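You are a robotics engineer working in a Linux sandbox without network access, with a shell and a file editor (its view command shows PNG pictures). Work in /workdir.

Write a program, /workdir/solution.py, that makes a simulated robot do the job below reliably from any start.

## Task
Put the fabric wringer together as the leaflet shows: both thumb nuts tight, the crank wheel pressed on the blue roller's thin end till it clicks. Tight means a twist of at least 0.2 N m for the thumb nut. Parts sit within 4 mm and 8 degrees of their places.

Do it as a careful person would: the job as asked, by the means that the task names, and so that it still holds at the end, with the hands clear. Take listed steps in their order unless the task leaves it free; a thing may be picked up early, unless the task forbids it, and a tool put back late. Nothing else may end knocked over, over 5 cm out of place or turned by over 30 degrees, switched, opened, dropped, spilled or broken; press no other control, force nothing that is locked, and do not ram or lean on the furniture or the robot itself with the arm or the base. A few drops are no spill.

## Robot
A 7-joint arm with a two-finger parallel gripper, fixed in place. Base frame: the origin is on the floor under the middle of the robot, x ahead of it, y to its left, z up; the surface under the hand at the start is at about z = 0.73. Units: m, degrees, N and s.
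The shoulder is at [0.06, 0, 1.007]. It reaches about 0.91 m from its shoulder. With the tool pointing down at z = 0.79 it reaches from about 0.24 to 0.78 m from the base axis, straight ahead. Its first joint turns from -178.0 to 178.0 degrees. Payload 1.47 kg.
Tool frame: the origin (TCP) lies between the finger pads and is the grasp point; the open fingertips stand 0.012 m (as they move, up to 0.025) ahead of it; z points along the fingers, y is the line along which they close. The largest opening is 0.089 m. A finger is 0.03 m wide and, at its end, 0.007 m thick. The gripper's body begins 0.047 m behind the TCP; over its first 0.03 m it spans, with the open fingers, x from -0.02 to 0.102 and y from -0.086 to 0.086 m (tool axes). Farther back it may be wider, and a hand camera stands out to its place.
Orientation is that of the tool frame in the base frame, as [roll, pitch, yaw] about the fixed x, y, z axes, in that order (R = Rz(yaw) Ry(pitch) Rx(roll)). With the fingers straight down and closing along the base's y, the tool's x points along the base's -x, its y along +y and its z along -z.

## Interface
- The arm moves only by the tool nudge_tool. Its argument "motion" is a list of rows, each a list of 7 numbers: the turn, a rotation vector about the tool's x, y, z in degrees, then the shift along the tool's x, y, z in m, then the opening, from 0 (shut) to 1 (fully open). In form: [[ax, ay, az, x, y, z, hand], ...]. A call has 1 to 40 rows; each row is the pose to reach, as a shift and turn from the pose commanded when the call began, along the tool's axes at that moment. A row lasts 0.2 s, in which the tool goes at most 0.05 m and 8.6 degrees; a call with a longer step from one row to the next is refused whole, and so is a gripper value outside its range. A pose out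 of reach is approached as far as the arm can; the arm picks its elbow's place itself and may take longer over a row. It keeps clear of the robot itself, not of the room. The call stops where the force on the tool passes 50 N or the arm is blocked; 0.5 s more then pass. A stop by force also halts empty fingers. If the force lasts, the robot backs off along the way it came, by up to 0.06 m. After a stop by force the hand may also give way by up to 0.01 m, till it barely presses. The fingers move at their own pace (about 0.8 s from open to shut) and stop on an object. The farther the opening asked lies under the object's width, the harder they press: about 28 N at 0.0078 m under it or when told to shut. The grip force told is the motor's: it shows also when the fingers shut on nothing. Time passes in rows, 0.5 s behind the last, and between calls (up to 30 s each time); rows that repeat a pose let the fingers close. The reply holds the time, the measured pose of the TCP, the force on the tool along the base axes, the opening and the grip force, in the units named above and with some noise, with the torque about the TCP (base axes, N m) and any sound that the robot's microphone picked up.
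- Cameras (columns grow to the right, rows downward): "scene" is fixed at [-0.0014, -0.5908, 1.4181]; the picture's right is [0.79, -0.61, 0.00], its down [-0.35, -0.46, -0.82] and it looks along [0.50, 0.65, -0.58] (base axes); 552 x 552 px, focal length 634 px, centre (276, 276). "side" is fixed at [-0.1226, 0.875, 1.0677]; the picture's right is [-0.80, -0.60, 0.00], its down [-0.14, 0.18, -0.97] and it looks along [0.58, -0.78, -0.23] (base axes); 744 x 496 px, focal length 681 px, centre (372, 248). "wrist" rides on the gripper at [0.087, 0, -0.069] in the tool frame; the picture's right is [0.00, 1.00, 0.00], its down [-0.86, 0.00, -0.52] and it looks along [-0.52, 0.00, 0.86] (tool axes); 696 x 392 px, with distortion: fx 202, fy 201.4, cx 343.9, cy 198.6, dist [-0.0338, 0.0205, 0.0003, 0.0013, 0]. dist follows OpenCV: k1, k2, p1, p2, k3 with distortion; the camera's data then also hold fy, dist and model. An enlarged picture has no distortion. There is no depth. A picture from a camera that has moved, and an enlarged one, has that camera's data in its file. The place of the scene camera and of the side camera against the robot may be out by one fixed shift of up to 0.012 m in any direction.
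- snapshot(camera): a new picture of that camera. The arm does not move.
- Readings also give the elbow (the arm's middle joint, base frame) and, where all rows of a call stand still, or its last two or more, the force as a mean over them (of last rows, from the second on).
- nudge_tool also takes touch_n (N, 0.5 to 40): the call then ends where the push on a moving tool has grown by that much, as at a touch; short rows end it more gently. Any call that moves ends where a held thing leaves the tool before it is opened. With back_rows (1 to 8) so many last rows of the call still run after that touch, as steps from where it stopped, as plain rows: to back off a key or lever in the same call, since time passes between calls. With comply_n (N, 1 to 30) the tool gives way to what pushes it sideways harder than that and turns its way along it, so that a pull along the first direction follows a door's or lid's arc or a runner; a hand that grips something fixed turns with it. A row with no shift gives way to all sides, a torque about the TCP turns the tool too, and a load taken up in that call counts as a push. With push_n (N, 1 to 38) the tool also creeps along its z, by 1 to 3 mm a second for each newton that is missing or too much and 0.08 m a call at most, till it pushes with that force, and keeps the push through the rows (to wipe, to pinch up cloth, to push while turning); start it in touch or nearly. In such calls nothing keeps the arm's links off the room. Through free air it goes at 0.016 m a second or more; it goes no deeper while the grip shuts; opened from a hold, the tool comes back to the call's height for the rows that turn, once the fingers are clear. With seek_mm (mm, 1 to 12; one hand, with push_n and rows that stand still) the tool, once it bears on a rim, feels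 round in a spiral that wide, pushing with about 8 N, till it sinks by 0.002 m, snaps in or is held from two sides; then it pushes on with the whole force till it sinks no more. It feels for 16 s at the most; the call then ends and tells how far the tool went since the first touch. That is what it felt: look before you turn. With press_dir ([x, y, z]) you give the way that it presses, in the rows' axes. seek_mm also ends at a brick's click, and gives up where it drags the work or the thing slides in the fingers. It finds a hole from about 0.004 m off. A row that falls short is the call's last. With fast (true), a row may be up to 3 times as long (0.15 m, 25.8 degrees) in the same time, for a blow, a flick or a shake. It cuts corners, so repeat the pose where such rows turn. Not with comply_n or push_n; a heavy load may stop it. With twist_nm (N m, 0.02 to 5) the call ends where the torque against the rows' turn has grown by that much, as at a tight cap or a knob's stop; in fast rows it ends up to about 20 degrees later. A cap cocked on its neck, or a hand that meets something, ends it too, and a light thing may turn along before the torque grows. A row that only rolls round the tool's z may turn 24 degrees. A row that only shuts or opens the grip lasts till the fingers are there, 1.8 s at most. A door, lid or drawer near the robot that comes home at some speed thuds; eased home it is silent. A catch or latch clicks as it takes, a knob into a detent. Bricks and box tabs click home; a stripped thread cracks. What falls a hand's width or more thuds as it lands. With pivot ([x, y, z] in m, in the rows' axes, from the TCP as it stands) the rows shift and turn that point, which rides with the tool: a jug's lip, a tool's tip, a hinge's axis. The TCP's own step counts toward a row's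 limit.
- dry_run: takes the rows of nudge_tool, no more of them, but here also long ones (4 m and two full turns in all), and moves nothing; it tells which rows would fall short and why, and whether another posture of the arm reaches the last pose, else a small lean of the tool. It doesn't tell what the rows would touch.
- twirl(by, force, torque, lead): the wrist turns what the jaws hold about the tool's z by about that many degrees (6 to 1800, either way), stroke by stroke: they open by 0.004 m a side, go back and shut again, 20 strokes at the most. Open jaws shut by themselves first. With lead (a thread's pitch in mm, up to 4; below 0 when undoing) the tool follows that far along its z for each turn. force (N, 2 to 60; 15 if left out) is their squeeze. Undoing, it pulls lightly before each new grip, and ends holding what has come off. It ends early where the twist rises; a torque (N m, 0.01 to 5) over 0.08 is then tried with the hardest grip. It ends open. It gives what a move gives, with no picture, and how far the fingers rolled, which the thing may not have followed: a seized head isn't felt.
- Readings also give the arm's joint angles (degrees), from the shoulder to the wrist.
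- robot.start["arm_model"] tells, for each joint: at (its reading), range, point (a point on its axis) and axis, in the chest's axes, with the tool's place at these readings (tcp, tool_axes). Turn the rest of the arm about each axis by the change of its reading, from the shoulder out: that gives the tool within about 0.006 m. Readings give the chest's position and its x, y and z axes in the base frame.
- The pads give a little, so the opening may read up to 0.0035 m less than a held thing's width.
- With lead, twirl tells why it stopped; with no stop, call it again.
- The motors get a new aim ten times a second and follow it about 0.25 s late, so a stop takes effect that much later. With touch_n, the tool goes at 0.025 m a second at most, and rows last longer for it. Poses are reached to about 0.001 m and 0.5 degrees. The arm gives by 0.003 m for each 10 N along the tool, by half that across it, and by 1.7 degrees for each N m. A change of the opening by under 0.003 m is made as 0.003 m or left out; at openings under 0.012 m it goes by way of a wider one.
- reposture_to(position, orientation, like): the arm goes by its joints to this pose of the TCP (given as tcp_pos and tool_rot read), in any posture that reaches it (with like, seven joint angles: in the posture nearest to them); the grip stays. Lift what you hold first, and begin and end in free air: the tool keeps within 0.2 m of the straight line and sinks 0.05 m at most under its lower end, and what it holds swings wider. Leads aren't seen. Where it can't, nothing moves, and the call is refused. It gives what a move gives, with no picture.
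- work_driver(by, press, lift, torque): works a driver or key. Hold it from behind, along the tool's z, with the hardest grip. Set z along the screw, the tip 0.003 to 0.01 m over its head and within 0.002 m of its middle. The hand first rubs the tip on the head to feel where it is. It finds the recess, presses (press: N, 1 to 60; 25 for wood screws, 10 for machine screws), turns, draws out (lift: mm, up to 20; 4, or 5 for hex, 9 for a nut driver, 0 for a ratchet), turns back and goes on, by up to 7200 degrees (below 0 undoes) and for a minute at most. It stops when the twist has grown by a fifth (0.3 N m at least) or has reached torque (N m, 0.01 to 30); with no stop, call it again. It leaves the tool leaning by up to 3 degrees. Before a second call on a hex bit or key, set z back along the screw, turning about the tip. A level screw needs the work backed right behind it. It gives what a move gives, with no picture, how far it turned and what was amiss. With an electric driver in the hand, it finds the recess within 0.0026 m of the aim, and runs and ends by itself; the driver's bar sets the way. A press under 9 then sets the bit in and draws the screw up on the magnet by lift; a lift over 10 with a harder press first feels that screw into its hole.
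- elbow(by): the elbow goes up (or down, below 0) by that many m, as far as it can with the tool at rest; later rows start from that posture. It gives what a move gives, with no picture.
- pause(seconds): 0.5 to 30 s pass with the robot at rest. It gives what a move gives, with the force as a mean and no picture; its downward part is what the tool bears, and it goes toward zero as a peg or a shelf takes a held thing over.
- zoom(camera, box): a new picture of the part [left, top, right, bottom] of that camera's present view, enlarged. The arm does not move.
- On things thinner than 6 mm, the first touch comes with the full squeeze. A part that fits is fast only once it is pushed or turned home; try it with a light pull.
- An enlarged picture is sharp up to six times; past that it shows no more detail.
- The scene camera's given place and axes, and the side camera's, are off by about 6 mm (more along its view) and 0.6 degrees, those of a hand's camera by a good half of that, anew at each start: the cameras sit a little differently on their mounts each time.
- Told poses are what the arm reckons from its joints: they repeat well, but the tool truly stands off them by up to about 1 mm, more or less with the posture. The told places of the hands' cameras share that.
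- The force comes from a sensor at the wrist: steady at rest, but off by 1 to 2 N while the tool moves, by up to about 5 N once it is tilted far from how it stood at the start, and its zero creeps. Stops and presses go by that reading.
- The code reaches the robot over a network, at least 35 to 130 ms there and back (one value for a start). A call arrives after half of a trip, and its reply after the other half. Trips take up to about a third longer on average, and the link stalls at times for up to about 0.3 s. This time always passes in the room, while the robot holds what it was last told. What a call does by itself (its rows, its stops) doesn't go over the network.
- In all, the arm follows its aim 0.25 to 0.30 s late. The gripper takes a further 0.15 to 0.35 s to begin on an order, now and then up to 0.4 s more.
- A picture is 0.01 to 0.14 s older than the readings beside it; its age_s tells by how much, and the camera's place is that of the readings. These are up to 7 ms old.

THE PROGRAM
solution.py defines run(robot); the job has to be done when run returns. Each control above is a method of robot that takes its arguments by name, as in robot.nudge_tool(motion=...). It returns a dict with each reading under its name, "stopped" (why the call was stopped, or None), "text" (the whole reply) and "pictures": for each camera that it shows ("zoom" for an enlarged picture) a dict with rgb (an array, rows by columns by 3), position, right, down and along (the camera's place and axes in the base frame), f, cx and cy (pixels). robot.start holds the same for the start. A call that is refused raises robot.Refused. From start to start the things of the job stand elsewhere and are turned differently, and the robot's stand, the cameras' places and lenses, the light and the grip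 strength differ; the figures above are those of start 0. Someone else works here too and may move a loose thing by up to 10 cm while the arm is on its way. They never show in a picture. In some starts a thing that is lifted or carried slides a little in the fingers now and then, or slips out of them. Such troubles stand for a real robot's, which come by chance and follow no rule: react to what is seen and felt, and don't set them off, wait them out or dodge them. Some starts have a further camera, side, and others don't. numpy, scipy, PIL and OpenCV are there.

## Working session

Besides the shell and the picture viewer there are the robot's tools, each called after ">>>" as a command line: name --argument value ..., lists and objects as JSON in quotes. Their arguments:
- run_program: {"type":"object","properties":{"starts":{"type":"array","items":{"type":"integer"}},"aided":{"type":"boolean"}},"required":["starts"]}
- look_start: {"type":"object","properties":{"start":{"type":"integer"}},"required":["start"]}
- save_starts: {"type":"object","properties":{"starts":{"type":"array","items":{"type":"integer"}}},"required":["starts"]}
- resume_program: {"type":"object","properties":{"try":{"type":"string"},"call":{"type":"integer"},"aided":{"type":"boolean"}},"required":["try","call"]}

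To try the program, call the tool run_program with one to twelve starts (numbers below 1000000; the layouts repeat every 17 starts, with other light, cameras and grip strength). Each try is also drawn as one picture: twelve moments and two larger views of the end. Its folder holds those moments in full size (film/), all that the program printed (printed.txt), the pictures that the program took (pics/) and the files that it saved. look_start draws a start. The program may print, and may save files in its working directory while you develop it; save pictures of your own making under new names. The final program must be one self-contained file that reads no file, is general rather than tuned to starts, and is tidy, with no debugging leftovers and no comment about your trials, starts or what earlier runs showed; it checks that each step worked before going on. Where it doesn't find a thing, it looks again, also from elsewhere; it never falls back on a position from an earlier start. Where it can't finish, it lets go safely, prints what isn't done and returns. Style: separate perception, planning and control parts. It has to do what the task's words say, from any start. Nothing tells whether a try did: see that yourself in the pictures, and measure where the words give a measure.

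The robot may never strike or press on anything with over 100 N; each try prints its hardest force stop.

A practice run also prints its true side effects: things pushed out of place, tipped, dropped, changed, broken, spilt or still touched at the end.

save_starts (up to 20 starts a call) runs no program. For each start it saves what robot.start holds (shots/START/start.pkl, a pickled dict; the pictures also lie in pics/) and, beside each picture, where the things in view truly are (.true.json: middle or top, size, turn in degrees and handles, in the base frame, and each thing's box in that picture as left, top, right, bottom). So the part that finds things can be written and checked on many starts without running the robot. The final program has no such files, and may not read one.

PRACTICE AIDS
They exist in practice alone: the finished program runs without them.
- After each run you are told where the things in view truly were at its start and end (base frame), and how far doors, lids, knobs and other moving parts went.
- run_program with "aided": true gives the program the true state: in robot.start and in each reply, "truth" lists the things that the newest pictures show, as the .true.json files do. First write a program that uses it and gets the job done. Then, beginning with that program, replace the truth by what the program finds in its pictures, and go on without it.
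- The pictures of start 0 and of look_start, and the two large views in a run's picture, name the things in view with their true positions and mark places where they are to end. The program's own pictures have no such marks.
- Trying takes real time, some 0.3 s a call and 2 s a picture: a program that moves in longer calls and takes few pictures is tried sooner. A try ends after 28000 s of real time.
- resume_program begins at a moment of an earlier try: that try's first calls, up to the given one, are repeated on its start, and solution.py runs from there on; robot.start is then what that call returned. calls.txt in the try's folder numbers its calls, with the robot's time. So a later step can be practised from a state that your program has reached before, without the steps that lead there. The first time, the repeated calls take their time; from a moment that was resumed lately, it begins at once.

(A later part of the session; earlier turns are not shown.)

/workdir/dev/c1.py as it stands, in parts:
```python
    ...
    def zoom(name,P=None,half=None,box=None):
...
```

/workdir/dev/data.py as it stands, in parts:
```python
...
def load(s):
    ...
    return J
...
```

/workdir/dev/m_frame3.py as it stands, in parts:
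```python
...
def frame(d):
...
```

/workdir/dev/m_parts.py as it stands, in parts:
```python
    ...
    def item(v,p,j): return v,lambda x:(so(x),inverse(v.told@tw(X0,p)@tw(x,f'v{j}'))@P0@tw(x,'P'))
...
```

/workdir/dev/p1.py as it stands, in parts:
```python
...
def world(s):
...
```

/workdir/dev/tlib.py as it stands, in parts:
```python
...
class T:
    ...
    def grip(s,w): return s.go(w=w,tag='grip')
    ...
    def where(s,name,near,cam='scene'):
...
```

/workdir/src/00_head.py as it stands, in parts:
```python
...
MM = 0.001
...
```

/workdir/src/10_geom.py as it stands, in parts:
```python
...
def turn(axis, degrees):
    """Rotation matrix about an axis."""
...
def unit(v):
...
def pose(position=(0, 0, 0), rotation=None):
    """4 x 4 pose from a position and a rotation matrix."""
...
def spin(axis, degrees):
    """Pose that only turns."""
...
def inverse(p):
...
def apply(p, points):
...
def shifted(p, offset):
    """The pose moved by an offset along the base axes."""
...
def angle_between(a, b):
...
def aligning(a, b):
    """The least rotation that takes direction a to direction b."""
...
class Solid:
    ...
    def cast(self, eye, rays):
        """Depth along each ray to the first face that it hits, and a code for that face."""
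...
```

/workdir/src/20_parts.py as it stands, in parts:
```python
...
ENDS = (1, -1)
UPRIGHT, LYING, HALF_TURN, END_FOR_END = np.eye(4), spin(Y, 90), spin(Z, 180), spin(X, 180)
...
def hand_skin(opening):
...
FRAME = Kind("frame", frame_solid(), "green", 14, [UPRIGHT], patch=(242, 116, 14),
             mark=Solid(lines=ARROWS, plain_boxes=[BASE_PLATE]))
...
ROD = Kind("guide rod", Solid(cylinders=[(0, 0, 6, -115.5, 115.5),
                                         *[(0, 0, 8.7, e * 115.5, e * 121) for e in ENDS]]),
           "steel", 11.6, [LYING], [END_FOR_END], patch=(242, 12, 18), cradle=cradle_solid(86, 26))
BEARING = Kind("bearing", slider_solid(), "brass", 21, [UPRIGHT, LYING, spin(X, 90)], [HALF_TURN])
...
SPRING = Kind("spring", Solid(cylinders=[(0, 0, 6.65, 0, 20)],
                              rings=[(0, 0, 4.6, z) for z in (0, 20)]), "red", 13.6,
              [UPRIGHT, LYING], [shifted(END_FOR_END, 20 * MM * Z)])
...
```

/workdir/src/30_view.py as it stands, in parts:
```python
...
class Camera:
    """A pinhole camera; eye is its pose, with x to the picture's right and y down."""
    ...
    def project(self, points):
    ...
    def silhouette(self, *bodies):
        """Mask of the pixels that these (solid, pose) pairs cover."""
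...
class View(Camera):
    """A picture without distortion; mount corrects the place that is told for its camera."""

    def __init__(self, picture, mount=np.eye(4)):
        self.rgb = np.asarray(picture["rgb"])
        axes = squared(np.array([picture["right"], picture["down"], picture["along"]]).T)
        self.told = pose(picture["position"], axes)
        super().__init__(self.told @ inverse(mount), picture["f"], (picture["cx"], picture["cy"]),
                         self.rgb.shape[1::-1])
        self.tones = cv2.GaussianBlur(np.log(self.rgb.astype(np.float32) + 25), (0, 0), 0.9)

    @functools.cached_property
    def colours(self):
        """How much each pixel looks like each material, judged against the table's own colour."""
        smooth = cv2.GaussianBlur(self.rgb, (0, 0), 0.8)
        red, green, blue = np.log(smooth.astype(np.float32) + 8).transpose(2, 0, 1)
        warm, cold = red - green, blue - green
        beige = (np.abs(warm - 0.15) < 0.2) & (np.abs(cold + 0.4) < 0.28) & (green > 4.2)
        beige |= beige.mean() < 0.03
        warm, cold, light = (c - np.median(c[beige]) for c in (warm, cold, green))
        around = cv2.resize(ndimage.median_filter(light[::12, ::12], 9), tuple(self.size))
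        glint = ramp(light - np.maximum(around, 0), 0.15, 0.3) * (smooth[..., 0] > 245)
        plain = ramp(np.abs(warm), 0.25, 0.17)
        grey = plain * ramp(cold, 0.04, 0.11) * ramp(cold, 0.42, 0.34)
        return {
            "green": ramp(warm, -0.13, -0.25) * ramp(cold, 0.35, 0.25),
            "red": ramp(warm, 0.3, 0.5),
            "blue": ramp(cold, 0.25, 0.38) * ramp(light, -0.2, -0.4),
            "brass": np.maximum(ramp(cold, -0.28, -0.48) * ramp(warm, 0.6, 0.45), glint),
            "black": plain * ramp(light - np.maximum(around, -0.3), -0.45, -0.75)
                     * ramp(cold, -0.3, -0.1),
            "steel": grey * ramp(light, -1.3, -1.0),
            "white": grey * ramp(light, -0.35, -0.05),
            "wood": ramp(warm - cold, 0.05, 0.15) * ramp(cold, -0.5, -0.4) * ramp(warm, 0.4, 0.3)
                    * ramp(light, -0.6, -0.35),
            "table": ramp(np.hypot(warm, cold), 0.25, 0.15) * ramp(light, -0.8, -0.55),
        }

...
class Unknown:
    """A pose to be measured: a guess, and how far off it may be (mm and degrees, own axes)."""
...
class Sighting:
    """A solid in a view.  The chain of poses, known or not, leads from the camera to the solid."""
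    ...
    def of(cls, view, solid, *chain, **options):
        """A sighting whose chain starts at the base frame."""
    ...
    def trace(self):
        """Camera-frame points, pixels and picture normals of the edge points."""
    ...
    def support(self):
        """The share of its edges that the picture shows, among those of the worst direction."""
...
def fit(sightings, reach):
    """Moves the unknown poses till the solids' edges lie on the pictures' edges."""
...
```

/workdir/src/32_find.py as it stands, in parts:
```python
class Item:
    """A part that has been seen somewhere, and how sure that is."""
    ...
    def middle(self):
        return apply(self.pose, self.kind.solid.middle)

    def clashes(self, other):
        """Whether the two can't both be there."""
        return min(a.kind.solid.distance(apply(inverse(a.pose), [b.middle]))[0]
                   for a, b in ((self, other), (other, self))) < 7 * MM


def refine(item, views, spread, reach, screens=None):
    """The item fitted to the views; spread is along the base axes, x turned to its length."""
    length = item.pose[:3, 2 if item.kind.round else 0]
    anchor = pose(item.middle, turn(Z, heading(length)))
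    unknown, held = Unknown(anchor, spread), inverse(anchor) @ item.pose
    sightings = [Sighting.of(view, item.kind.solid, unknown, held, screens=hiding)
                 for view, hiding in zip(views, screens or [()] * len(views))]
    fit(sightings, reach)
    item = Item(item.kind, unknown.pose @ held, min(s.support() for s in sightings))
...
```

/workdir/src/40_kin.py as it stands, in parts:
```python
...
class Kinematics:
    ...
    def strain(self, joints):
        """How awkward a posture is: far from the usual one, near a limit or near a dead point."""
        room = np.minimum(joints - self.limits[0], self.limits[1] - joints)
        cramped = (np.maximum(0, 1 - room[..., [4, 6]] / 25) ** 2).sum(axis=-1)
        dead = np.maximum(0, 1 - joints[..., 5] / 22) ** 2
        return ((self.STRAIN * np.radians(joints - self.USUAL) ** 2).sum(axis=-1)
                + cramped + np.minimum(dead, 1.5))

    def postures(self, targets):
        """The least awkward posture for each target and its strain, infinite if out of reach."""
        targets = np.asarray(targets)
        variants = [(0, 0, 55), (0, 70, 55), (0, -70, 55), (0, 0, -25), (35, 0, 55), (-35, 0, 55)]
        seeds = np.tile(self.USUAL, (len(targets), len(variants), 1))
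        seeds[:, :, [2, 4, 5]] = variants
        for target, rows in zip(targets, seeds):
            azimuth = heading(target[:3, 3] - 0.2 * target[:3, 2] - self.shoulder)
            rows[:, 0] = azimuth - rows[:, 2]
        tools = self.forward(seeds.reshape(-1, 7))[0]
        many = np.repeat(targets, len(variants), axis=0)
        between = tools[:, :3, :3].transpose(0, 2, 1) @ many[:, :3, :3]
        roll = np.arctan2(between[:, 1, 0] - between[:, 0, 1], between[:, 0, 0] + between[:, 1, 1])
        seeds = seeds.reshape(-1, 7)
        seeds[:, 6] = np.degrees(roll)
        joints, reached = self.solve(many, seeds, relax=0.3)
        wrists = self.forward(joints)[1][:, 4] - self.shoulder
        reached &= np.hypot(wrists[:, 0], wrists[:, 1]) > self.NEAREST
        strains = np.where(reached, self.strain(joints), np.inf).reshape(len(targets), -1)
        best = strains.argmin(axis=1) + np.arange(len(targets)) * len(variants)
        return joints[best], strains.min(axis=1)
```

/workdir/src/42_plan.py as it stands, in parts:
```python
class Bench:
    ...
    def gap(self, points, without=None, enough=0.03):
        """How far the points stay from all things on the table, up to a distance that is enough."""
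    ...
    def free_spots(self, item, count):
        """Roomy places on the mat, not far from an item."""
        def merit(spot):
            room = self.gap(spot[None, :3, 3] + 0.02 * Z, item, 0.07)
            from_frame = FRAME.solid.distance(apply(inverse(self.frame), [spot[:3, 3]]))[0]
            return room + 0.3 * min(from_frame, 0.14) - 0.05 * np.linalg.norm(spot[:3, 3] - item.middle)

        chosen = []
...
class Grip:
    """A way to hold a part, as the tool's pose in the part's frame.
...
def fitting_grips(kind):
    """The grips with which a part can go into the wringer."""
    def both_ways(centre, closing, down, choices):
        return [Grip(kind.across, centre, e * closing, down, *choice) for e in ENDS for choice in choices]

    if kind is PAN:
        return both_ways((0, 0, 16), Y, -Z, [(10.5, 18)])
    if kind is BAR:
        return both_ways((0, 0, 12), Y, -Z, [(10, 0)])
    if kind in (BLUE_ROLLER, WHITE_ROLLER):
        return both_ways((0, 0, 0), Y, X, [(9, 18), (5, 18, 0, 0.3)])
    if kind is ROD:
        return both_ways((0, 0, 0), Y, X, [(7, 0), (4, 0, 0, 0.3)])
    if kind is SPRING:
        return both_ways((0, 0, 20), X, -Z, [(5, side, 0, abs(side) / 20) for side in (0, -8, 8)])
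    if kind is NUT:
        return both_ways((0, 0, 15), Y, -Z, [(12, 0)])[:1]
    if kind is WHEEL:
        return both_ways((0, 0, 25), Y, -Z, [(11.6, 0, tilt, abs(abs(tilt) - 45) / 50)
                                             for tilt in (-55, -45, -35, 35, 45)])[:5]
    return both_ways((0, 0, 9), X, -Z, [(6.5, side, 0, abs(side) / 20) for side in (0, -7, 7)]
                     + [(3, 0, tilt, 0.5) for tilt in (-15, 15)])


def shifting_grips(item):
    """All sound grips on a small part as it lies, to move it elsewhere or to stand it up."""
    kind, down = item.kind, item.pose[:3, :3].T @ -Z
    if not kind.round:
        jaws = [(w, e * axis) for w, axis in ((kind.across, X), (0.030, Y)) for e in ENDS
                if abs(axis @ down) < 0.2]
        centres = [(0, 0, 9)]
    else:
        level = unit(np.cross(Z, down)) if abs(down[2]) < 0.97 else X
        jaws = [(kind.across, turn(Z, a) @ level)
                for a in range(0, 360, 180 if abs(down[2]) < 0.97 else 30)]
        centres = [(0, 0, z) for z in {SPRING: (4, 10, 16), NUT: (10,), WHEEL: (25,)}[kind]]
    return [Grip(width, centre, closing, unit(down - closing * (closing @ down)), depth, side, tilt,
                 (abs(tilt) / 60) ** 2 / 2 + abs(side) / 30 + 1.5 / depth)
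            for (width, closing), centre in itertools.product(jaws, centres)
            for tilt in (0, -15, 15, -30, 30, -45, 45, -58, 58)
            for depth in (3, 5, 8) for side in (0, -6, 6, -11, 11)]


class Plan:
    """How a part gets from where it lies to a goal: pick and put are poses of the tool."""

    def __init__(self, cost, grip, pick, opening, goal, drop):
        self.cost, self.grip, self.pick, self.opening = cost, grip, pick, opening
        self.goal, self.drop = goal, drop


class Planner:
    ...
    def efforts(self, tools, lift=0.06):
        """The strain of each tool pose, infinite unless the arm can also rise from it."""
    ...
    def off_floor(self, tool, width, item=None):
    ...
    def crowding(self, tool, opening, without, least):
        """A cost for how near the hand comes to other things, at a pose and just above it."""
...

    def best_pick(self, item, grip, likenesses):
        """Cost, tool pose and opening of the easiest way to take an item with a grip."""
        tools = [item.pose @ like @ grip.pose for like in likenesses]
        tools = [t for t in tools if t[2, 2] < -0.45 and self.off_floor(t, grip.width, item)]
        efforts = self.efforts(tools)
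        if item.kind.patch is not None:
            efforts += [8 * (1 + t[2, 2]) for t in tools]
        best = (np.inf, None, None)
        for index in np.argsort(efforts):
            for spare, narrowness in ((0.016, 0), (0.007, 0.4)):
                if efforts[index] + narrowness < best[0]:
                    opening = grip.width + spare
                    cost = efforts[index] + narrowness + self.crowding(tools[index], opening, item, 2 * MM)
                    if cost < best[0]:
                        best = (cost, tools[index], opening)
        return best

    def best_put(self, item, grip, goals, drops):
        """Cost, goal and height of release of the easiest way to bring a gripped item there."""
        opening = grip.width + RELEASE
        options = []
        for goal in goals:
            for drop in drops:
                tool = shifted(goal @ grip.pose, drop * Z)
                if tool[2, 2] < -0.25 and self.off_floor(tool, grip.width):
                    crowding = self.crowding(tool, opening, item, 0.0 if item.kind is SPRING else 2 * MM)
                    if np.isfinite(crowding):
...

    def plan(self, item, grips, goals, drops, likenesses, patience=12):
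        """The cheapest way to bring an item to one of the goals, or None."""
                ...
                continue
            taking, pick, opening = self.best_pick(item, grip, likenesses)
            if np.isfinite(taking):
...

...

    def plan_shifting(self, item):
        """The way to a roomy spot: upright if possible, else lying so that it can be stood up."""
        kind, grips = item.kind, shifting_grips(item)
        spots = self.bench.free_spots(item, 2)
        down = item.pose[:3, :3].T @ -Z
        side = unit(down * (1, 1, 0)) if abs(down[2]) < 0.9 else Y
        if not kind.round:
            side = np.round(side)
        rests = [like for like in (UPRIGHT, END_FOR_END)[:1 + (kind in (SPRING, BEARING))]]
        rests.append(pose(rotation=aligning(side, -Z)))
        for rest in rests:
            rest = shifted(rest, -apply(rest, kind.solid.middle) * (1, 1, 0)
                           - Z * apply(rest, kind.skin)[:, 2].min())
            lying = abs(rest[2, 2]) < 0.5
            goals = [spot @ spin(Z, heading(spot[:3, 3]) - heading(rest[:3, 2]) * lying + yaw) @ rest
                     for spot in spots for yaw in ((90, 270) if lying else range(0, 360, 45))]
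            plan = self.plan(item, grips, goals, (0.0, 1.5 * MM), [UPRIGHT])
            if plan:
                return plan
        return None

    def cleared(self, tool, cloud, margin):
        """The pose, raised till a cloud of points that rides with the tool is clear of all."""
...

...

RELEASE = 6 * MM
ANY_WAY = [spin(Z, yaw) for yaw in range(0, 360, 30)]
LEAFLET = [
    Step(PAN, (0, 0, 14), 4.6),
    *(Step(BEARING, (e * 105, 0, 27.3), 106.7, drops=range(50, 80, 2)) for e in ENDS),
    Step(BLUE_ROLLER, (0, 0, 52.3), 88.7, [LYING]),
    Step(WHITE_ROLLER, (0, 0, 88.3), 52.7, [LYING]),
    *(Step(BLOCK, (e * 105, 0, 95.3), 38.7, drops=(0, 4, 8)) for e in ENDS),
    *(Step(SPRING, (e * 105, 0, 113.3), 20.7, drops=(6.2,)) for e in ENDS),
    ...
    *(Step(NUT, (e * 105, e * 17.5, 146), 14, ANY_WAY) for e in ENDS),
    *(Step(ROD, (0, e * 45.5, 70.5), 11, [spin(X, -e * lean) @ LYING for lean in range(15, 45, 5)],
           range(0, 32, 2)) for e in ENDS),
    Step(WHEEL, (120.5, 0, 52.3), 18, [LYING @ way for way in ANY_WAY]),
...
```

```bash
cd /workdir && python - <<'E'
import re
p='src/40_kin.py'; s=open(p).read()
s=s.replace("        reached &= np.hypot(wrists[:, 0], wrists[:, 1]) > self.NEAREST\n","        reached &= (np.hypot(wrists[:, 0], wrists[:, 1]) > self.NEAREST) | (wrists[:, 2] > -0.005)\n")
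s=s.replace("""        dead = np.maximum(0, 1 - joints[..., 5] / 22) ** 2
""","""        cramped += np.maximum(0, 1 - room[..., 3] / 12) ** 2 / 2
        dead = np.maximum(0, 1 - joints[..., 5] / 22) ** 2
""")
open(p,'w').write(s)
p='src/42_plan.py'; s=open(p).read()
a=s.index("def shifting_grips(item):"); b=s.index("class Plan:")
s=s[:a]+'''def shifting_grips(item, rest):
    """The best grips on a small part that keep the fingers off the table now and in a new rest."""
    kind, (down, later) = item.kind, (p[:3, :3].T @ -Z for p in (item.pose, rest))
    if not kind.round:
        jaws = [(kind.across, X), (0.030, Y)]
    else:
        tipped = [unit(np.cross(Z, d)) for d in (down, later) if abs(d[2]) < 0.97]
        jaws = [(kind.across, c) for c in tipped[:1] or [turn(Z, a) @ X for a in range(0, 180, 30)]]
    skin = kind.solid.skin(MM) / MM
    offsets = np.array(list(itertools.product(range(-16, 17, 2), np.arange(-4, 12.1, 0.5))))
    grips = []
    for (width, axis), e, tilt in itertools.product(jaws, ENDS, TILTS):
        closing = e * axis
        if max(abs(closing @ down), abs(closing @ later)) > 0.2:
            continue
        contact = skin[skin @ closing > (skin @ closing).max() - 0.1]
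        centre = contact.mean(axis=0) - closing * (contact @ closing).mean()
        level = unit(down - closing * (closing @ down))
        along = turn(closing, tilt) @ level
        plane = np.array([np.cross(along, closing), along])
        free = np.all([(centre + offsets @ plane) @ d + 15 * abs(plane[0] @ d) < (skin @ d).max() - 2
                       for d in (down, later)], axis=0)
        within = ((contact - centre) @ plane.T)[None] - offsets[:, None]
        bite = np.minimum(15 - np.abs(within[..., 0]), -within[..., 1]).clip(0, 3).mean(axis=1) / 3
        costs = np.where(free & (bite > 0.1), 0.3 / (bite + 0.01) + np.abs(offsets[:, 0]) / 30, np.inf)
        for index in {np.where(zone, costs, np.inf).argmin()
                      for zone in (True, offsets[:, 0] > 7, offsets[:, 0] < -7)}:
            if np.isfinite(costs[index]):
                side, depth = offsets[index]
                grips.append(Grip(width, centre, closing, level, depth, side, tilt,
                                  costs[index] + (tilt / 60) ** 2 / 2))
    return grips


'''+s[b:]
s=s.replace("""        kind, grips = item.kind, shifting_grips(item)
        spots = self.bench.free_spots(item, 2)
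""","""        kind, spots = item.kind, self.bench.free_spots(item, 2)
""")
s=s.replace("plan = self.plan(item, grips, goals, (0.0, 1.5 * MM), [UPRIGHT])","plan = self.plan(item, shifting_grips(item, rest), goals, (0.0,), [UPRIGHT])")
s=s.replace("""            return room + 0.3 * min(from_frame, 0.14) - 0.05 * np.linalg.norm(spot[:3, 3] - item.middle)
""","""            return (room + 0.3 * min(from_frame, 0.14) - 0.1 * abs(np.hypot(*spot[:2, 3]) - 0.47)
                    - 0.05 * np.linalg.norm(spot[:3, 3] - item.middle))
""")
s=s.replace("""    return both_ways((0, 0, 9), X, -Z, [(6.5, side, 0, abs(side) / 20) for side in (0, -7, 7)]
                     + [(3, 0, tilt, 0.5) for tilt in (-15, 15)])""","""    depth = 6.5 if kind is BEARING else 4
    return both_ways((0, 0, 9), X, -Z, [(depth, side, 0, abs(side) / 20) for side in (0, -7, 7)]
                     + [(3, 0, tilt, 1.0) for tilt in (-15, 15)])""")
s=s.replace("for lean in range(15, 45, 5)],\n           range(0, 32, 2))","for lean in range(0, 45, 5)],\n           range(0, 48, 2))")
s=s.replace("drops=(0, 4, 8))","drops=(0, 2, 4, 8))")
s=s.replace("RELEASE = 6 * MM\n","RELEASE = 6 * MM\nTILTS = (0, -15, 15, -32, 32, -45, 45, -58, 58)\n")
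open(p,'w').write(s)
E
(OMP_NUM_THREADS=1 python dev/p1.py 0 1 2 3 4 5 6 7 8 > /tmp/a.txt &  OMP_NUM_THREADS=1 python dev/p1.py 9 10 11 12 13 14 15 16 > /tmp/b.txt; wait); cat /tmp/a.txt /tmp/b.txt
```

```text
0 28s pan0.7 bea1.9n bea2.5(t15>15) rol0.4 rol0.5 blo0.5d2 blo1.7d2 spr0.4 spr1.6 bar0.3 nut0.3 nut1.0 rod1.3(t0>40)d0 rod2.5(t0>20)d26 whe0.7(t45>52)
1 23s pan0.9 bea0.9 bea1.0 rol0.7 rol1.1(t10>0) blo0.5d2 blo1.3d2 spr0.5 spr0.5 bar0.5 nut0.4 nut0.4 rod NONE rod2.8(t0>20)d26 whe1.3(t45>45)
2 22s pan0.7 bea1.3 bea2.4(t15>15) rol0.4 rol0.6 blo0.7d2 blo1.4d2 spr0.5 spr0.7 bar0.2 nut0.3 nut0.5 rod1.3(t0>40)d0 rod1.8(t10>40)d0 whe1.5(t45>69)
3 25s pan0.9 bea0.9 bea0.9 rol0.7 rol1.1(t10>0) blo0.5d2 blo0.7d2 spr0.4 spr0.4 bar0.5 nut0.4 nut<shift 0.8 t15>15>0.4 rod NONE rod2.8(t0>20)d26 whe1.3(t45>45)
4 21s pan1.0 bea0.9 bea1.4 rol0.7 rol1.1(t10>0) blo0.8d2 blo1.4d2n spr0.4 spr0.4 bar0.5 nut0.4 nut0.4 rod NONE rod3.2(t10>20)d26 whe1.4(t45>45)
5 25s pan0.7 bea0.8 bea1.2(t15>15) rol0.4 rol0.4 blo0.5d2 blo1.7(t15>15)d2 spr0.3 spr1.2 bar0.3 nut0.3 nut<shift 0.5 t15>15>0.3 rod1.2(t0>40)d0 rod2.6(t0>20)d26 whe1.0(t45>52)
6 22s pan0.8 bea1.1 bea1.2 rol0.6 rol0.5 blo0.5d2 blo0.7d2 spr0.3 spr0.3 bar0.3 nut0.3 nut0.3 rod1.9(t0>35)d6 rod2.4(t0>40)d0 whe1.6(t45>45)
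7 27s pan0.7 bea1.0 bea1.7(t15>15) rol0.4 rol0.5 blo0.6d2 blo1.1d2 spr0.3 spr<shift 1.0 t0>0><shift 0.7 t0>0><shift 0.7 t0>0><shift 0.7 t0>0> NONE bar0.3 nut0.4 nut0.6 rod1.3(t0>40)d0 rod2.6(t0>20)d26 whe0.9(t45>52)
8 21s pan1.0 bea1.0 bea1.1 rol0.7 rol1.1(t10>0) blo0.5d2 blo0.6d2 spr0.4 spr0.4 bar0.5 nut0.4 nut0.4 rod NONE rod2.8(t0>20)d26 whe1.3(t45>45)
9 23s pan0.8 bea0.8 bea1.4(t15>15) rol0.5 rol0.6 blo0.6d2 blo2.3(t15>15)d2 spr0.3 spr0.4 bar0.4 nut0.3 nut0.3 rod2.6(t0>30)d24 rod2.7(t0>40)d0 whe1.1(t45>52)
10 23s pan1.0 bea1.1 bea1.8 rol0.7 rol1.1(t10>0) blo0.5d2 blo0.9d2 spr0.4 spr0.5 bar0.5 nut0.4 nut0.5 rod NONE rod3.2(t10>20)d26 whe1.4(t45>45)
11 28s pan0.9 bea1.1 bea<shift 0.8 t0>0>1.1 rol0.6 rol0.8 blo0.5d2 blo2.7(t15>15)d2n spr0.3 spr0.7 bar0.5 nut0.3 nut0.3 rod NONE rod2.8(t0>20)d26 whe1.3(t45>45)
12 27s pan0.6 bea1.2 bea1.1 rol0.7 rol0.4 blo0.9d2 blo0.7d2 spr0.7 spr0.6 bar0.2 nut0.4 nut0.3 rod1.2(t0>40)d0 rod1.3(t0>40)d0 whe<shift 0.4 t0>0><shift 0.4 t0>0><shift 0.4 t0>0><shift 0.4 t0>0> NONE
13 23s pan0.9 bea0.9 bea1.0 rol0.6 rol0.7 blo0.4d2 blo0.5d2 spr0.3 spr0.4 bar0.4 nut0.3 nut1.7 rod2.9(t0>20)d26 rod2.7(t0>20)d26 whe1.3(t45>45)
14 26s pan1.0 bea1.0 bea1.4 rol0.7 rol1.1(t10>0) blo0.5d2 blo2.1(t15>15)d2 spr0.4 spr1.3 bar0.6 nut0.4 nut<shift 5.0 t32>58>0.3 rod NONE rod3.2(t10>20)d26 whe1.4(t45>45)
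15 21s pan0.9 bea0.9 bea1.9n rol0.8 rol1.8(t20>0) blo0.5d2 blo1.4d2 spr0.4 spr0.4 bar0.5 nut0.4 nut1.0 rod NONE rod2.7(t0>20)d26 whe1.2(t45>45)
16 29s pan0.8 bea0.9 bea1.0 rol0.5 rol0.5 blo0.5d2 blo0.6d2 spr0.3 spr0.3 bar0.4 nut<shift 1.0 t15>15>0.3 nut<shift 3.2 t0>57>0.3 rod2.7(t0>25)d24 rod2.7(t0>20)d26 whe1.3(t45>45)
```

```bash
cd /workdir && cat > dev/q2.py <<'E'
exec(open('/workdir/dev/p1.py').read().split("if __name__")[0])
for s in (15,11):
  B,P=world(s); K=P.kinematics
  for st in LEAFLET[:12]: B.fitted.append((st.kind,st.seats[0]))
  B.loose=[]; st=LEAFLET[12]
  for g in fitting_grips(ROD)[:3]:
    out=[]
    for seat in st.seats:
        for drop in np.arange(0,.1,.002):
            tool=shifted(B.frame@seat@g.pose,drop*Z); gap=B.gap(apply(tool,hand_skin(g.width+RELEASE)))
            if gap>0.0015: break
        out.append(f"{tilt(tool):.0f}:d{drop*1e3:.0f} e{P.efforts([tool],0)[0]:.1f}/{P.efforts([tool],0.04)[0]:.1f}")
    print(s,*out)
  print(K.postures([B.frame@st.seats[0]@g.pose]))
E
OMP_NUM_THREADS=1 python dev/q2.py
```

```text
15 0:d78 e0.3/0.3 5:d84 e0.4/0.4 10:d82 e0.5/inf 15:d40 einf/inf 20:d22 einf/inf 25:d18 einf/inf 30:d12 einf/inf 35:d8 einf/inf 40:d0 einf/inf
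15 0:d74 e0.3/0.3 5:d80 e0.4/0.4 10:d78 e0.5/inf 15:d20 einf/inf 20:d18 einf/inf 25:d14 einf/inf 30:d10 einf/inf 35:d6 einf/inf 40:d0 einf/inf
15 0:d78 e0.4/0.4 5:d84 e0.5/0.5 10:d82 e0.6/inf 15:d40 einf/inf 20:d22 einf/inf 25:d18 einf/inf 30:d12 einf/inf 35:d8 einf/inf 40:d0 einf/inf
(array([[57.21, 43.96, -3.27, 76.64,  2.63, 59.48, 98.53]]), array([0.48]))
11 0:d78 e0.3/0.3 5:d84 e0.4/0.4 10:d82 e0.4/0.4 15:d40 e0.5/0.5 20:d22 einf/inf 25:d18 einf/inf 30:d12 einf/inf 35:d8 einf/inf 40:d0 einf/inf
11 0:d74 e0.3/0.3 5:d80 e0.4/0.4 10:d78 e0.4/0.4 15:d20 e0.5/0.5 20:d18 einf/inf 25:d14 einf/inf 30:d10 einf/inf 35:d6 einf/inf 40:d0 einf/inf
11 0:d78 e0.4/0.4 5:d84 e0.4/0.4 10:d82 e0.4/0.4 15:d40 e0.5/0.5 20:d22 einf/inf 25:d18 einf/inf 30:d12 einf/inf 35:d8 einf/inf 40:d0 einf/inf
(array([[ 4.25, 38.1 , -3.14, 86.65,  2.35, 55.31, 90.46]]), array([0.39]))
```

```bash
cd /workdir && cat > dev/q3.py <<'E'
exec(open('/workdir/dev/p1.py').read().split("if __name__")[0])
B,P=world(7)
i=[i for i in B.loose if i.kind is SPRING and abs(i.pose[2,2])<.5][0]
print(i.pose, B.outward)
for rnd in range(2):
  G=shifting_grips(i,UPRIGHT); print(len(G))
  for g in G:
    t=i.pose@g.pose; print(round(g.cost,1),round(tilt(t)),round(tilt(g.pose)),P.off_floor(t,g.width,i),P.off_floor(pose(B.height*Z)@g.pose,g.width),P.efforts([t]))
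  p=P.plan_shifting(i); i.pose=p.goal; print(i.pose)
E
OMP_NUM_THREADS=1 python dev/q3.py
```

```text
[[ 0.    0.72 -0.69  0.36]
 [-0.    0.69  0.72 -0.02]
 [ 1.    0.    0.    0.74]
 [ 0.    0.    0.    1.  ]] [ 0.73 -0.68 -0.  ]
10
0.7 0 90 True False [0.1]
0.9 15 105 True False [0.05]
1.5 32 122 True False [0.05]
1.8 45 135 False False [0.09]
1.9 58 148 False False [0.15]
0.7 0 90 True False [0.58]
0.9 15 105 True False [1.01]
1.5 32 122 True False [1.52]
1.8 45 135 False False [1.72]
1.9 58 148 False False [1.82]
[[-0.    0.35  0.94  0.12]
 [-0.   -0.94  0.35 -0.35]
 [ 1.    0.    0.    0.74]
 [ 0.    0.    0.    1.  ]]
10
0.7 0 90 True False [0.21]
0.9 15 105 True False [0.14]
1.5 32 122 True False [0.17]
1.8 45 135 True False [0.2]
1.9 58 148 False False [0.24]
0.7 0 90 True False [0.3]
0.9 15 105 True False [0.56]
1.5 32 122 True False [0.81]
1.8 45 135 True False [1.09]
1.9 58 148 True False [1.35]
[[-0.    0.35  0.94  0.12]
 [-0.   -0.94  0.35 -0.35]
 [ 1.    0.    0.    0.74]
 [ 0.    0.    0.    1.  ]]
```

```bash
cd /workdir && python - <<'E'
p='src/42_plan.py'; s=open(p).read()
s=s.replace("itertools.product(range(-16, 17, 2), np.arange(-4, 12.1, 0.5))","itertools.product(range(-20, 21), np.arange(-8, 12.1, 0.5))")
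s=s.replace("(skin @ d).max() - 2\n","(skin @ d).max() - 1.5\n")
s=s.replace("free & (bite > 0.1)","free & (bite > 0.08)")
s=s.replace("contact = skin[skin @ closing > (skin @ closing).max() - 0.1]","contact = skin[skin @ closing > (skin @ closing).max() - 0.1]\n        contact = contact[::1 + len(contact) // 80]")
open(p,'w').write(s)
E
OMP_NUM_THREADS=1 python dev/q3.py | cut -c1-80 | awk 'NR<200' | grep -v "False False" | head -40; OMP_NUM_THREADS=1 python dev/p1.py 7 14 16
```

```text
[[ 0.    0.72 -0.69  0.36]
 [-0.    0.69  0.72 -0.02]
 [ 1.    0.    0.    0.74]
 [ 0.    0.    0.    1.  ]] [ 0.73 -0.68 -0.  ]
26
0.6 0 90 True False [0.1]
0.7 0 90 True False [0.1]
0.8 15 105 True False [0.05]
2.9 58 32 True True [inf]
2.2 58 32 True True [inf]
0.7 0 90 True False [0.58]
0.6 0 90 True False [0.59]
0.8 15 105 True False [1.01]
2.2 58 32 False True [inf]
2.9 58 32 False True [inf]
[[-0.    0.35  0.94  0.12]
 [-0.   -0.94  0.35 -0.35]
 [ 1.    0.    0.    0.74]
 [ 0.    0.    0.    1.  ]]
26
0.6 0 90 True False [0.21]
0.7 0 90 True False [0.21]
0.8 15 105 True False [0.14]
0.8 15 105 True False [0.14]
3.0 15 75 True False [0.51]
2.9 58 32 True True [1.54]
2.2 58 32 True True [1.55]
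0.7 0 90 True False [0.3]
0.6 0 90 True False [0.3]
3.0 15 75 True False [0.21]
0.8 15 105 True False [0.56]
0.8 15 105 True False [0.56]
2.2 58 32 False True [0.31]
2.9 58 32 False True [0.31]
[[-0.    0.35  0.94  0.12]
 [-0.   -0.94  0.35 -0.35]
 [ 1.    0.    0.    0.74]
 [ 0.    0.    0.    1.  ]]
7 26s pan0.7 bea1.0 bea1.7(t15>15) rol0.4 rol0.5 blo0.6d2 blo1.1d2 spr0.3 spr<shift 1.0 t0>0><shift 0.7 t0>0><shift 0.7 t0>0><shift 0.7 t0>0> NONE bar0.3 nut0.4 nut0.6 rod1.3(t0>40)d0 rod2.6(t0>20)d26 whe0.9(t45>52)
14 26s pan1.0 bea1.0 bea1.4 rol0.7 rol1.1(t10>0) blo0.5d2 blo2.1(t15>15)d2 spr0.4 spr1.3 bar0.6 nut0.4 nut<shift 4.7 t32>58>0.3 rod NONE rod3.2(t10>20)d26 whe1.4(t45>45)
16 26s pan0.8 bea0.9 bea1.0 rol0.5 rol0.5 blo0.5d2 blo0.6d2 spr0.3 spr0.3 bar0.4 nut<shift 1.2 t15>15>0.3 nut<shift 3.4 t0>33><shift 2.5 t32>58>0.3 rod2.7(t0>25)d24 rod2.7(t0>20)d26 whe1.3(t45>45)
```

```bash
cd /workdir && python - <<'E'
p='src/42_plan.py'; s=open(p).read()
a=s.index("    def plan_shifting(self, item):"); b=s.index("    def cleared(self")
s=s[:a]+'''    def plan_shifting(self, item):
        """The way to a roomy spot: upright if possible, else lying so that it can be stood up."""
        kind, spots = item.kind, self.bench.free_spots(item, 4)
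        uprights = (UPRIGHT, END_FOR_END) if kind in (SPRING, BEARING) else (UPRIGHT,)
        for rest in uprights:
            plan = self.plan(item, shifting_grips(item, rest), placings(kind, rest, spots[:2]))
            if plan:
                return plan
        down = item.pose[:3, :3].T @ -Z
        side = unit(down * (1, 1, 0)) if abs(down[2]) < 0.9 else Y
        if not kind.round:
            side = Y * (np.sign(side[1]) or 1)
        lying = pose(rotation=aligning(side, -Z))
        grips = [grip for rest in uprights for grip in shifting_grips(Item(kind, lying), rest)
                 if (rest @ grip.pose)[2, 2] < -0.45]
        goals = placings(kind, lying, spots)
        costs = np.array([self.best_pick(Item(kind, goal), grips, [UPRIGHT], item)[0]
                          for goal in goals])
        goals = [goals[i] for i in np.argsort(costs)[:6] if np.isfinite(costs[i])]
        return self.plan(item, shifting_grips(item, lying), goals) if goals else None

'''+s[b:]
a=s.index("    def best_pick(self"); b=s.index("    def best_put(self")
s=s[:a]+'''    def best_pick(self, item, grips, likenesses, without):
        """Cost, tool pose and opening of the easiest way to take an item with one of the grips."""
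        picks = [(item.pose @ like @ g.pose, g.width) for like in likenesses for g in grips]
        picks = [(tool, width) for tool, width in picks
                 if tool[2, 2] < -0.45 and self.off_floor(tool, width, item)]
        efforts = self.efforts([tool for tool, _ in picks])
        if item.kind.patch is not None:
            efforts += [8 * (1 + tool[2, 2]) for tool, _ in picks]
        best = (np.inf, None, None)
        for index in np.argsort(efforts):
            tool, width = picks[index]
            for spare, narrowness in ((0.016, 0), (0.007, 0.4)):
                cost = efforts[index] + narrowness
                if cost < best[0]:
                    cost += self.crowding(tool, width + spare, without, 2 * MM)
                    best = min(best, (cost, tool, width + spare), key=lambda option: option[0])
        return best

'''+s[b:]
s=s.replace("def plan(self, item, grips, goals, drops, likenesses, patience=12):","def plan(self, item, grips, goals, drops=(0.0,), likenesses=(UPRIGHT,), patience=12):")
s=s.replace("self.best_pick(item, grip, likenesses)","self.best_pick(item, [grip], likenesses, item)")
s=s.replace('''class Plan:
''','''def placings(kind, rest, spots):
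    """Poses of a small part that stands in a given way on the spots, turned every way."""
    rest = shifted(rest, -apply(rest, kind.solid.middle) * (1, 1, 0)
                   - Z * apply(rest, kind.skin)[:, 2].min())
    return [spot @ spin(Z, yaw) @ rest for spot in spots for yaw in range(0, 360, 30)]


class Plan:
''')
open(p,'w').write(s)
E
(OMP_NUM_THREADS=1 python dev/p1.py 7 &  OMP_NUM_THREADS=1 python dev/p1.py 14 16; wait)
```

```text
7 25s pan0.7 bea1.0 bea1.7(t15>15) rol0.4 rol0.5 blo0.6d2 blo1.1d2 spr0.3 spr<shift 0.8 t0>0><shift 4.5 t58>32>0.3 bar0.3 nut0.4 nut0.6 rod1.3(t0>40)d0 rod2.6(t0>20)d26 whe0.9(t45>52)
14 25s pan1.0 bea1.0 bea1.4 rol0.7 rol1.1(t10>0) blo0.5d2 blo2.1(t15>15)d2 spr0.4 spr1.3 bar0.6 nut0.4 nut<shift 4.7 t32>58>0.3 rod NONE rod3.2(t10>20)d26 whe1.4(t45>45)
16 29s pan0.8 bea0.9 bea1.0 rol0.5 rol0.5 blo0.5d2 blo0.6d2 spr0.3 spr0.3 bar0.4 nut<shift 1.2 t15>15>0.3 nut<shift 3.8 t0>33><shift 2.8 t32>58>0.3 rod2.7(t0>25)d24 rod2.7(t0>20)d26 whe1.3(t45>45)
```

```bash
cd /workdir && python - <<'E'
p='src/30_view.py'; s=open(p).read()
s=s.replace('''    """A picture without distortion; mount corrects the place that is told for its camera."""

    def __init__(self, picture, mount=np.eye(4)):
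''','''    """A picture without distortion.

    mount corrects the place that is told for its camera.  balance is the table's colour in an
    earlier picture, which stands in when this one shows too little of the table.
    """

    def __init__(self, picture, mount=np.eye(4), balance=None):
''')
a=s.index("        self.tones = cv2.GaussianBlur"); b=s.index("        around = cv2.resize")
s=s[:a]+'''        self.tones = cv2.GaussianBlur(np.log(self.rgb.astype(np.float32) + 25), (0, 0), 0.9)
        self.smooth = cv2.GaussianBlur(self.rgb, (0, 0), 0.8)
        red, green, blue = np.log(self.smooth.astype(np.float32) + 8).transpose(2, 0, 1)
        self.hues = warm, cold, _ = np.array([red - green, blue - green, green])
        beige = (np.abs(warm - 0.15) < 0.2) & (np.abs(cold + 0.4) < 0.28) & (green > 4.2)
        if balance is None or beige.mean() > 0.35:
            balance = np.median(self.hues[:, beige | (not beige.any())], axis=1)
        self.balance = balance

    @functools.cached_property
    def colours(self):
        """How much each pixel looks like each material, judged against the table's own colour."""
        warm, cold, light = self.hues - self.balance[:, None, None]
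'''+s[b:]
s=s.replace("(smooth[..., 0] > 245)","(self.smooth[..., 0] > 245)")
open(p,'w').write(s)

p='src/32_find.py'; s=open(p).read()
s=s.replace('''        return apply(self.pose, self.kind.solid.middle)

''','''        return apply(self.pose, self.kind.solid.middle)

    def surroundings(self, margin):
        """The corners of a box around it."""
        solid = self.kind.solid
        return apply(self.pose, solid.corners + margin * np.sign(solid.corners - solid.middle))

    def nearest_likeness(self, other):
        """Of the poses that look just like its own, the one turned least from another pose."""
        same = max((self.pose @ like for like in self.kind.likenesses),
                   key=lambda p: np.trace(p[:3, :3].T @ other[:3, :3]))
        if self.kind.round:
            return pose(same[:3, 3], aligning(other[:3, 2], same[:3, 2]) @ other[:3, :3])
        return same

''')
open(p,'w').write(s)
E
cat > src/34_measure.py <<'E'


def settled(item, view, height, screens):
    """A small part fitted again as lying flat, and at the mat's height if it is about there."""
    down = item.pose[:3, :3].T @ -Z
    flat = down * (1, 1, 0) if item.kind.round and abs(down[2]) < 0.7 else np.round(down)
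    if angle_between(down, flat) > 9 or np.abs(flat).sum() > 1.5:
        return item
    rotation = item.pose[:3, :3] @ aligning(flat, down)
    level = pose(item.middle - rotation @ item.kind.solid.middle, rotation)
    sunk = height - apply(level, item.kind.skin)[:, 2].min()
    on_mat = abs(sunk) < 4.5 * MM
    ray = item.middle - view.eye[:3, 3]
    guess = Item(item.kind, shifted(level, ray / ray[2] * sunk * on_mat))
    found = refine(guess, [view], (2, 2, 0.2 if on_mat else 2, 0, 0, 5), 1.5 * MM, [screens])
    return Item(item.kind, found.pose, item.merit)


def coloured_share(view, item, screens):
    """How much of what ought to show of an item has its colour."""
    inner = cv2.erode(view.silhouette(item.body), np.ones((3, 3)))
    pixels = np.argwhere(inner)
    pixels = pixels[::1 + len(pixels) // 3000]
    rays = np.c_[(pixels[:, ::-1] + 0.5 - view.centre) / view.focal, np.ones(len(pixels))]
    depths = []
    for solid, where in [item.body, *screens]:
        local = inverse(where) @ view.eye
        depths.append(solid.cast(local[:3, 3], rays @ local[:3, :3].T)[0])
    shown = pixels[np.isfinite(depths[0]) & (np.argmin(depths, axis=0) == 0)]
    return float(view.colours[item.kind.colour][tuple(shown.T)].sum() / max(len(shown), 1))


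def measure_load(view, load, tool, hand):
    """How a part lies in the fingers, as an item in the tool frame."""
    def fitted(start):
        grip = pose(0.015 * Z)
        unknown = Unknown(grip @ start, (3, 0.6, 2.5, 1, 5, 1))
        sighting = Sighting.of(view, load.kind.solid, tool, unknown, inverse(grip) @ load.pose,
                               screens=[hand])
        fit([sighting], 3 * MM)
        return Item(load.kind, unknown.pose @ inverse(grip) @ load.pose, sighting.support())

    best = fitted(np.eye(4))
    if best.merit < 0.7:
        slides = itertools.product((0, -5 * MM, 5 * MM), (0, 5 * MM), (0, -5, 5, -12, 12, -22, 22))
        others = [fitted(pose((x, 0, z), turn(Y, tilt))) for x, z, tilt in slides]
        best = max(best, *others, key=lambda item: item.merit + 0.08 * (item is best))
    return best


class HandCamera:
    """Takes enlarged pictures with the wrist camera and learns where it truly sits on the hand."""

    def __init__(self, robot, tool):
        self.robot = robot
        self.lens = View(robot.start["pictures"]["wrist"])
        self.told = inverse(tool) @ self.lens.told
        self.mount, self.balance = np.eye(4), None

    def at(self, tool):
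        """The whole camera as it stands at a pose of the tool."""
        return Camera(tool @ self.told @ inverse(self.mount), self.lens.focal, self.lens.centre,
                      self.lens.size)

    def look(self, tool, points):
        """An enlarged picture that holds the points, as far as the camera sees them."""
        size = self.lens.size
        pixels = np.clip(self.at(tool).project(points), 0, size)
        low, high = pixels.min(axis=0), pixels.max(axis=0)
        half = size / 2 * np.clip(((high - low + 6) / size).max(), 1 / 6, 0.999)
        middle = np.clip((low + high) / 2, half + 0.1, size - half - 0.1)
        box = np.concatenate([middle - half, middle + half])
        picture = self.robot.zoom(camera="wrist", box=box.tolist())["pictures"]["zoom"]
        view = View(picture, self.mount, self.balance)
        self.balance = view.balance
        return view

    def calibrate(self, looks, frame):
        """Learns the mount from (view, hand, frame as seen) triples; returns the frame's pose."""
        mount = Unknown(np.eye(4), (4, 4, 4, 0.5, 0.5, 0.5))
        place = Unknown(frame, (6, 6, 4, 0, 0, 2))
        sightings = []
        for view, hand, seen in looks:
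            slack = Unknown(frame, (0.3, 0.3, 0.3, 0.03, 0.03, 0.03))
            sightings.append(Sighting(view, FRAME.solid, mount, inverse(view.told), slack,
                                      inverse(frame), place, screens=[hand]))
        for reach in (9 * MM, 3 * MM):
            fit(sightings, reach)
        if min(sighting.support() for sighting in sightings) < 0.6:
            return None
        self.mount = mount.pose
        return place.pose

    def lower(self, distance):
        """Corrects the mount by a distance along the fingers."""
        eye = shifted(self.told @ inverse(self.mount), distance * Z)
        self.mount = inverse(eye) @ self.told
E
python - <<'E'
p='/workdir/src/34_measure.py'; s=open(p).read()
s=s.replace('from (view, hand, frame as seen) triples; returns the frame\'s pose."""','from (view, hand) pairs that show the frame; returns its pose."""').replace("for view, hand, seen in looks:","for view, hand in looks:")
open(p,'w').write(s)
E
sed -n 1,60p src/42_plan.py | head -5; grep -n "def \|^class " src/42_plan.py; cat runs/009_start0/printed.txt | grep -v "^\.\.\." | cut -c1-420 | head -30
```

```text
class Bench:
    """What is known to be on the table."""

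3:class Bench:
6:    def __init__(self, frame):
12:    def note_layout(self):
28:    def on_mat(self, where):
31:    def wringer(self):
34:    def bodies(self, without=None):
38:    def floor(self, points, item=None):
49:    def gap(self, points, without=None, enough=0.03):
63:    def free_spots(self, item, count):
65:        def merit(spot):
78:class Grip:
86:    def __init__(self, width, centre, closing, down, depth, side=0, tilt=0, cost=0.0):
93:def fitting_grips(kind):
95:    def both_ways(centre, closing, down, choices):
118:def shifting_grips(item, rest):
153:def placings(kind, rest, spots):
160:class Plan:
163:    def __init__(self, cost, grip, pick, opening, goal, drop):
168:class Planner:
173:    def __init__(self, kinematics, bench):
176:    def efforts(self, tools, lift=0.06):
186:    def off_floor(self, tool, width, item=None):
191:    def crowding(self, tool, opening, without, least):
197:    def best_pick(self, item, grips, likenesses, without):
215:    def best_put(self, item, grip, goals, drops):
232:    def plan(self, item, grips, goals, drops=(0.0,), likenesses=(UPRIGHT,), patience=12):
249:    def plan_fitting(self, item, step):
257:    def plan_shifting(self, item):
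278:    def cleared(self, tool, cloud, margin):
287:    def path(self, start, joints, end, end_joints, cloud):
302:class Step:
309:    def __init__(self, kind, place, entry, turns=(UPRIGHT,), drops=(0,)):
grip [273.7, -154.8, 27.0] F [-0.0, 0.5, 0.1] T [-0.07, -0.01, -0.01] w 0.028 28   # 6
pause [273.6, -155.5, 239.9] F [-0.1, 0.2, -0.6] T [-0.04, -0.01, -0.01] w 0.028 28   # 8
go [104.8, 18.1, 178.4] F [0.0, 0.5, 0.4] T [-0.06, -0.03, 0.01] w 0.028 28 row 8: TOUCH  # 12
pause [104.8, 18.1, 178.4] F [0.1, 0.5, 0.1] T [-0.03, -0.03, 0.0] w 0.028 28   # 13
go [104.8, 17.7, 177.3] F [0.4, 0.7, 7.0] T [-0.08, -0.01, -0.01] w 0.028 28 row 3: it sank and bears again, or is held from two sides the tool went since the first touch: [-0.0003, 0.0, -0.001] # 16
   TRUE thumb nut [0.408, -0.019, 0.746] -84.0 0 [0.739, 0.754]
   TRUE thumb nut [0.516, -0.003, 0.898] -92.0 0 [0.891, 0.906]
twirl [104.9, 16.6, 173.7] F [-0.2, 0.5, 0.2] T [-0.07, -0.01, -0.01] w 0.0416 0  fingers rolled: 1050.0 | strokes: 7 # 18
time_s: 411.0
tcp_pos: [0.5153, -0.0029, 0.9127]
tool_rot: [-179.1, 0.1, -152.1]
ft_force: [-0.1, 0.4, 0.2]
mean force: [-0.21, 0.52, 0.19]
wrist_torque: [-0.07, -0.01, -0.01]
grip_width: 0.0416
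gripper_force: 0.0
joint angles: [-2.7, 0.6, 2.6, 125.8, -0.9, 53.2, 152.6]
elbow: [0.1151, 0.0001, 1.299]
chest position: [0.0001, -0.0, 1.007]
chest axes: [[1.0, 0.0, 0.0], [0.0, 1.0, 0.0], [0.0, 0.0, 1.0]]
fingers rolled: 1050.0
strokes: 7 [-2.7, 0.6, 2.6, 125.8, -0.9, 53.2, 152.6]
   TRUE wringer frame [0.498, 0.102, 0.819] -90.0 0 [0.739, 0.899]
   TRUE thumb nut [0.408, -0.019, 0.746] -84.0 0 [0.739, 0.754]
   TRUE thumb nut [0.516, -0.003, 0.895] -61.0 0 [0.888, 0.903]
twirl [104.9, 16.9, 171.2] F [-0.2, 0.4, 0.2] T [-0.07, -0.04, 0.0] w 0.0416 0  fingers rolled: 900.0 | strokes: 6 # 20
time_s: 471.5
tcp_pos: [0.5156, -0.0029, 0.9102]
tool_rot: [-179.8, -0.4, -152.2]
ft_force: [-0.3, 0.4, 0.3]
```

```bash
cd /workdir && grep -v "^\.\.\." runs/011_start0/printed.txt | cut -c1-260 | tail -32; head -c 900 runs/011_start0/calls.txt
```

```text
pause [152.9, 0.3, 58.5] F [-0.1, 2.1, -3.7] T [0.04, 0.01, -0.02] w 0.0556 28   # 15
   TRUE wringer frame [0.499, 0.102, 0.819] -90.0 0 [0.739, 0.899]
   TRUE blue drive roller [0.499, 0.093, 0.791] 180.0 90 [0.77, 0.812]
   TRUE crank wheel [0.499, -0.047, 0.791] 0.0 90 [0.752, 0.83]
go [149.2, -4.0, 62.5] F [-0.7, -7.2, -2.1] T [-0.13, 0.0, -0.09] w 0.0556 28  the tool went since the first touch: [-0.0043, 0.0025, 0.003] # 17
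pause [149.1, -4.0, 62.6] F [-0.3, -6.6, -3.6] T [-0.1, 0.0, -0.05] w 0.0556 28   # 18
   TRUE wringer frame [0.497, 0.103, 0.819] -91.0 0 [0.739, 0.899]
   TRUE blue drive roller [0.497, 0.096, 0.794] -177.0 90 [0.773, 0.815]
   TRUE crank wheel [0.495, -0.043, 0.795] -1.0 90 [0.756, 0.834]
go [148.7, -3.9, 63.0] F [-0.9, -12.3, -3.0] T [-0.05, -0.01, 0.06] w 0.0556 28   # 20
   TRUE wringer frame [0.497, 0.103, 0.819] -91.0 0 [0.739, 0.899]
   TRUE blue drive roller [0.497, 0.097, 0.794] -178.0 90 [0.774, 0.815]
   TRUE crank wheel [0.495, -0.043, 0.795] -1.0 90 [0.756, 0.834]
go [147.8, -3.5, 63.6] F [-1.3, -16.8, -3.1] T [-0.17, 0.0, 0.21] w 0.0556 28   # 22
   TRUE wringer frame [0.497, 0.103, 0.819] -91.0 0 [0.739, 0.899]
   TRUE blue drive roller [0.497, 0.098, 0.795] -178.0 90 [0.774, 0.816]
   TRUE crank wheel [0.496, -0.042, 0.796] -1.0 90 [0.757, 0.835]
go [147.4, -3.3, 63.5] F [-1.5, -20.7, -3.9] T [-0.17, -0.01, 0.22] w 0.0556 28   # 24
   TRUE wringer frame [0.497, 0.103, 0.819] -91.0 0 [0.739, 0.899]
   TRUE blue drive roller [0.497, 0.098, 0.795] -179.0 90 [0.775, 0.816]
   TRUE crank wheel [0.496, -0.042, 0.796] -1.0 90 [0.757, 0.835]
go [137.8, -3.0, 63.4] F [-1.2, -21.1, -4.0] T [-0.15, -0.01, -0.06] w 0.0556 28   # 26
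   TRUE wringer frame [0.497, 0.112, 0.819] -91.0 0 [0.739, 0.899]
   TRUE blue drive roller [0.498, 0.107, 0.795] -179.0 90 [0.775, 0.816]
   TRUE crank wheel [0.496, -0.032, 0.796] -1.0 90 [0.757, 0.835]
grip [137.9, -3.1, 62.8] F [-0.2, -0.2, -1.2] T [0.04, 0.0, -0.01] w 0.07 0   # 28
go [166.5, -4.6, 103.3] F [-0.7, -0.1, -0.6] T [0.05, -0.06, -0.09] w 0.07 0   # 29
   TRUE wringer frame [0.497, 0.112, 0.819] -91.0 0 [0.739, 0.899]
   TRUE blue drive roller [0.497, 0.107, 0.793] 170.0 91 [0.77, 0.815]
   TRUE guide rod [0.451, 0.113, 0.809] -1.0 90 [0.797, 0.821]
   TRUE guide rod [0.543, 0.111, 0.809] 179.0 90 [0.799, 0.819]
   TRUE crank wheel [0.496, -0.032, 0.79] 1.0 91 [0.751, 0.83]
1 1.4 s nudge_tool
2 6.6 s reposture_to
3 6.7 s snapshot
4 7.7 s nudge_tool
5 10.3 s nudge_tool
6 12.6 s nudge_tool
7 14.4 s nudge_tool
8 15.8 s nudge_tool
9 18.2 s nudge_tool
10 19.4 s pause
11 21.2 s nudge_tool
12 22.2 s nudge_tool
13 25.0 s nudge_tool
14 26.0 s nudge_tool
15 27.2 s nudge_tool
16 27.3 s snapshot
17 28.1 s nudge_tool
18 30.1 s nudge_tool
19 31.7 s nudge_tool
20 33.1 s nudge_tool
21 34.3 s nudge_tool
22 36.5 s nudge_tool
23 37.7 s pause
24 40.4 s nudge_tool
25 42.2 s nudge_tool
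26 45.0 s nudge_tool
27 46.2 s nudge_tool
28 47.4 s nudge_tool
29 48.2 s nudge_tool
30 51.3 s nudge_tool
31 52.9 s nudge_tool
32 54.3 s nudge_tool
33 56.2 s nudge_tool
34 58.2 s nudge_tool
35 59.5 s pause
36 61.7 s nudge_tool
37 62.8 s nudge_tool
38 67.8 s nudge_tool
39 69.1 s nudge_tool
40 70.7 s nudge_tool
41 71.5 s nudge_tool
42 73.8 s nudge_tool
43 75.4 s nudge_tool
44 76.8 s nudge_tool
45 78.
```

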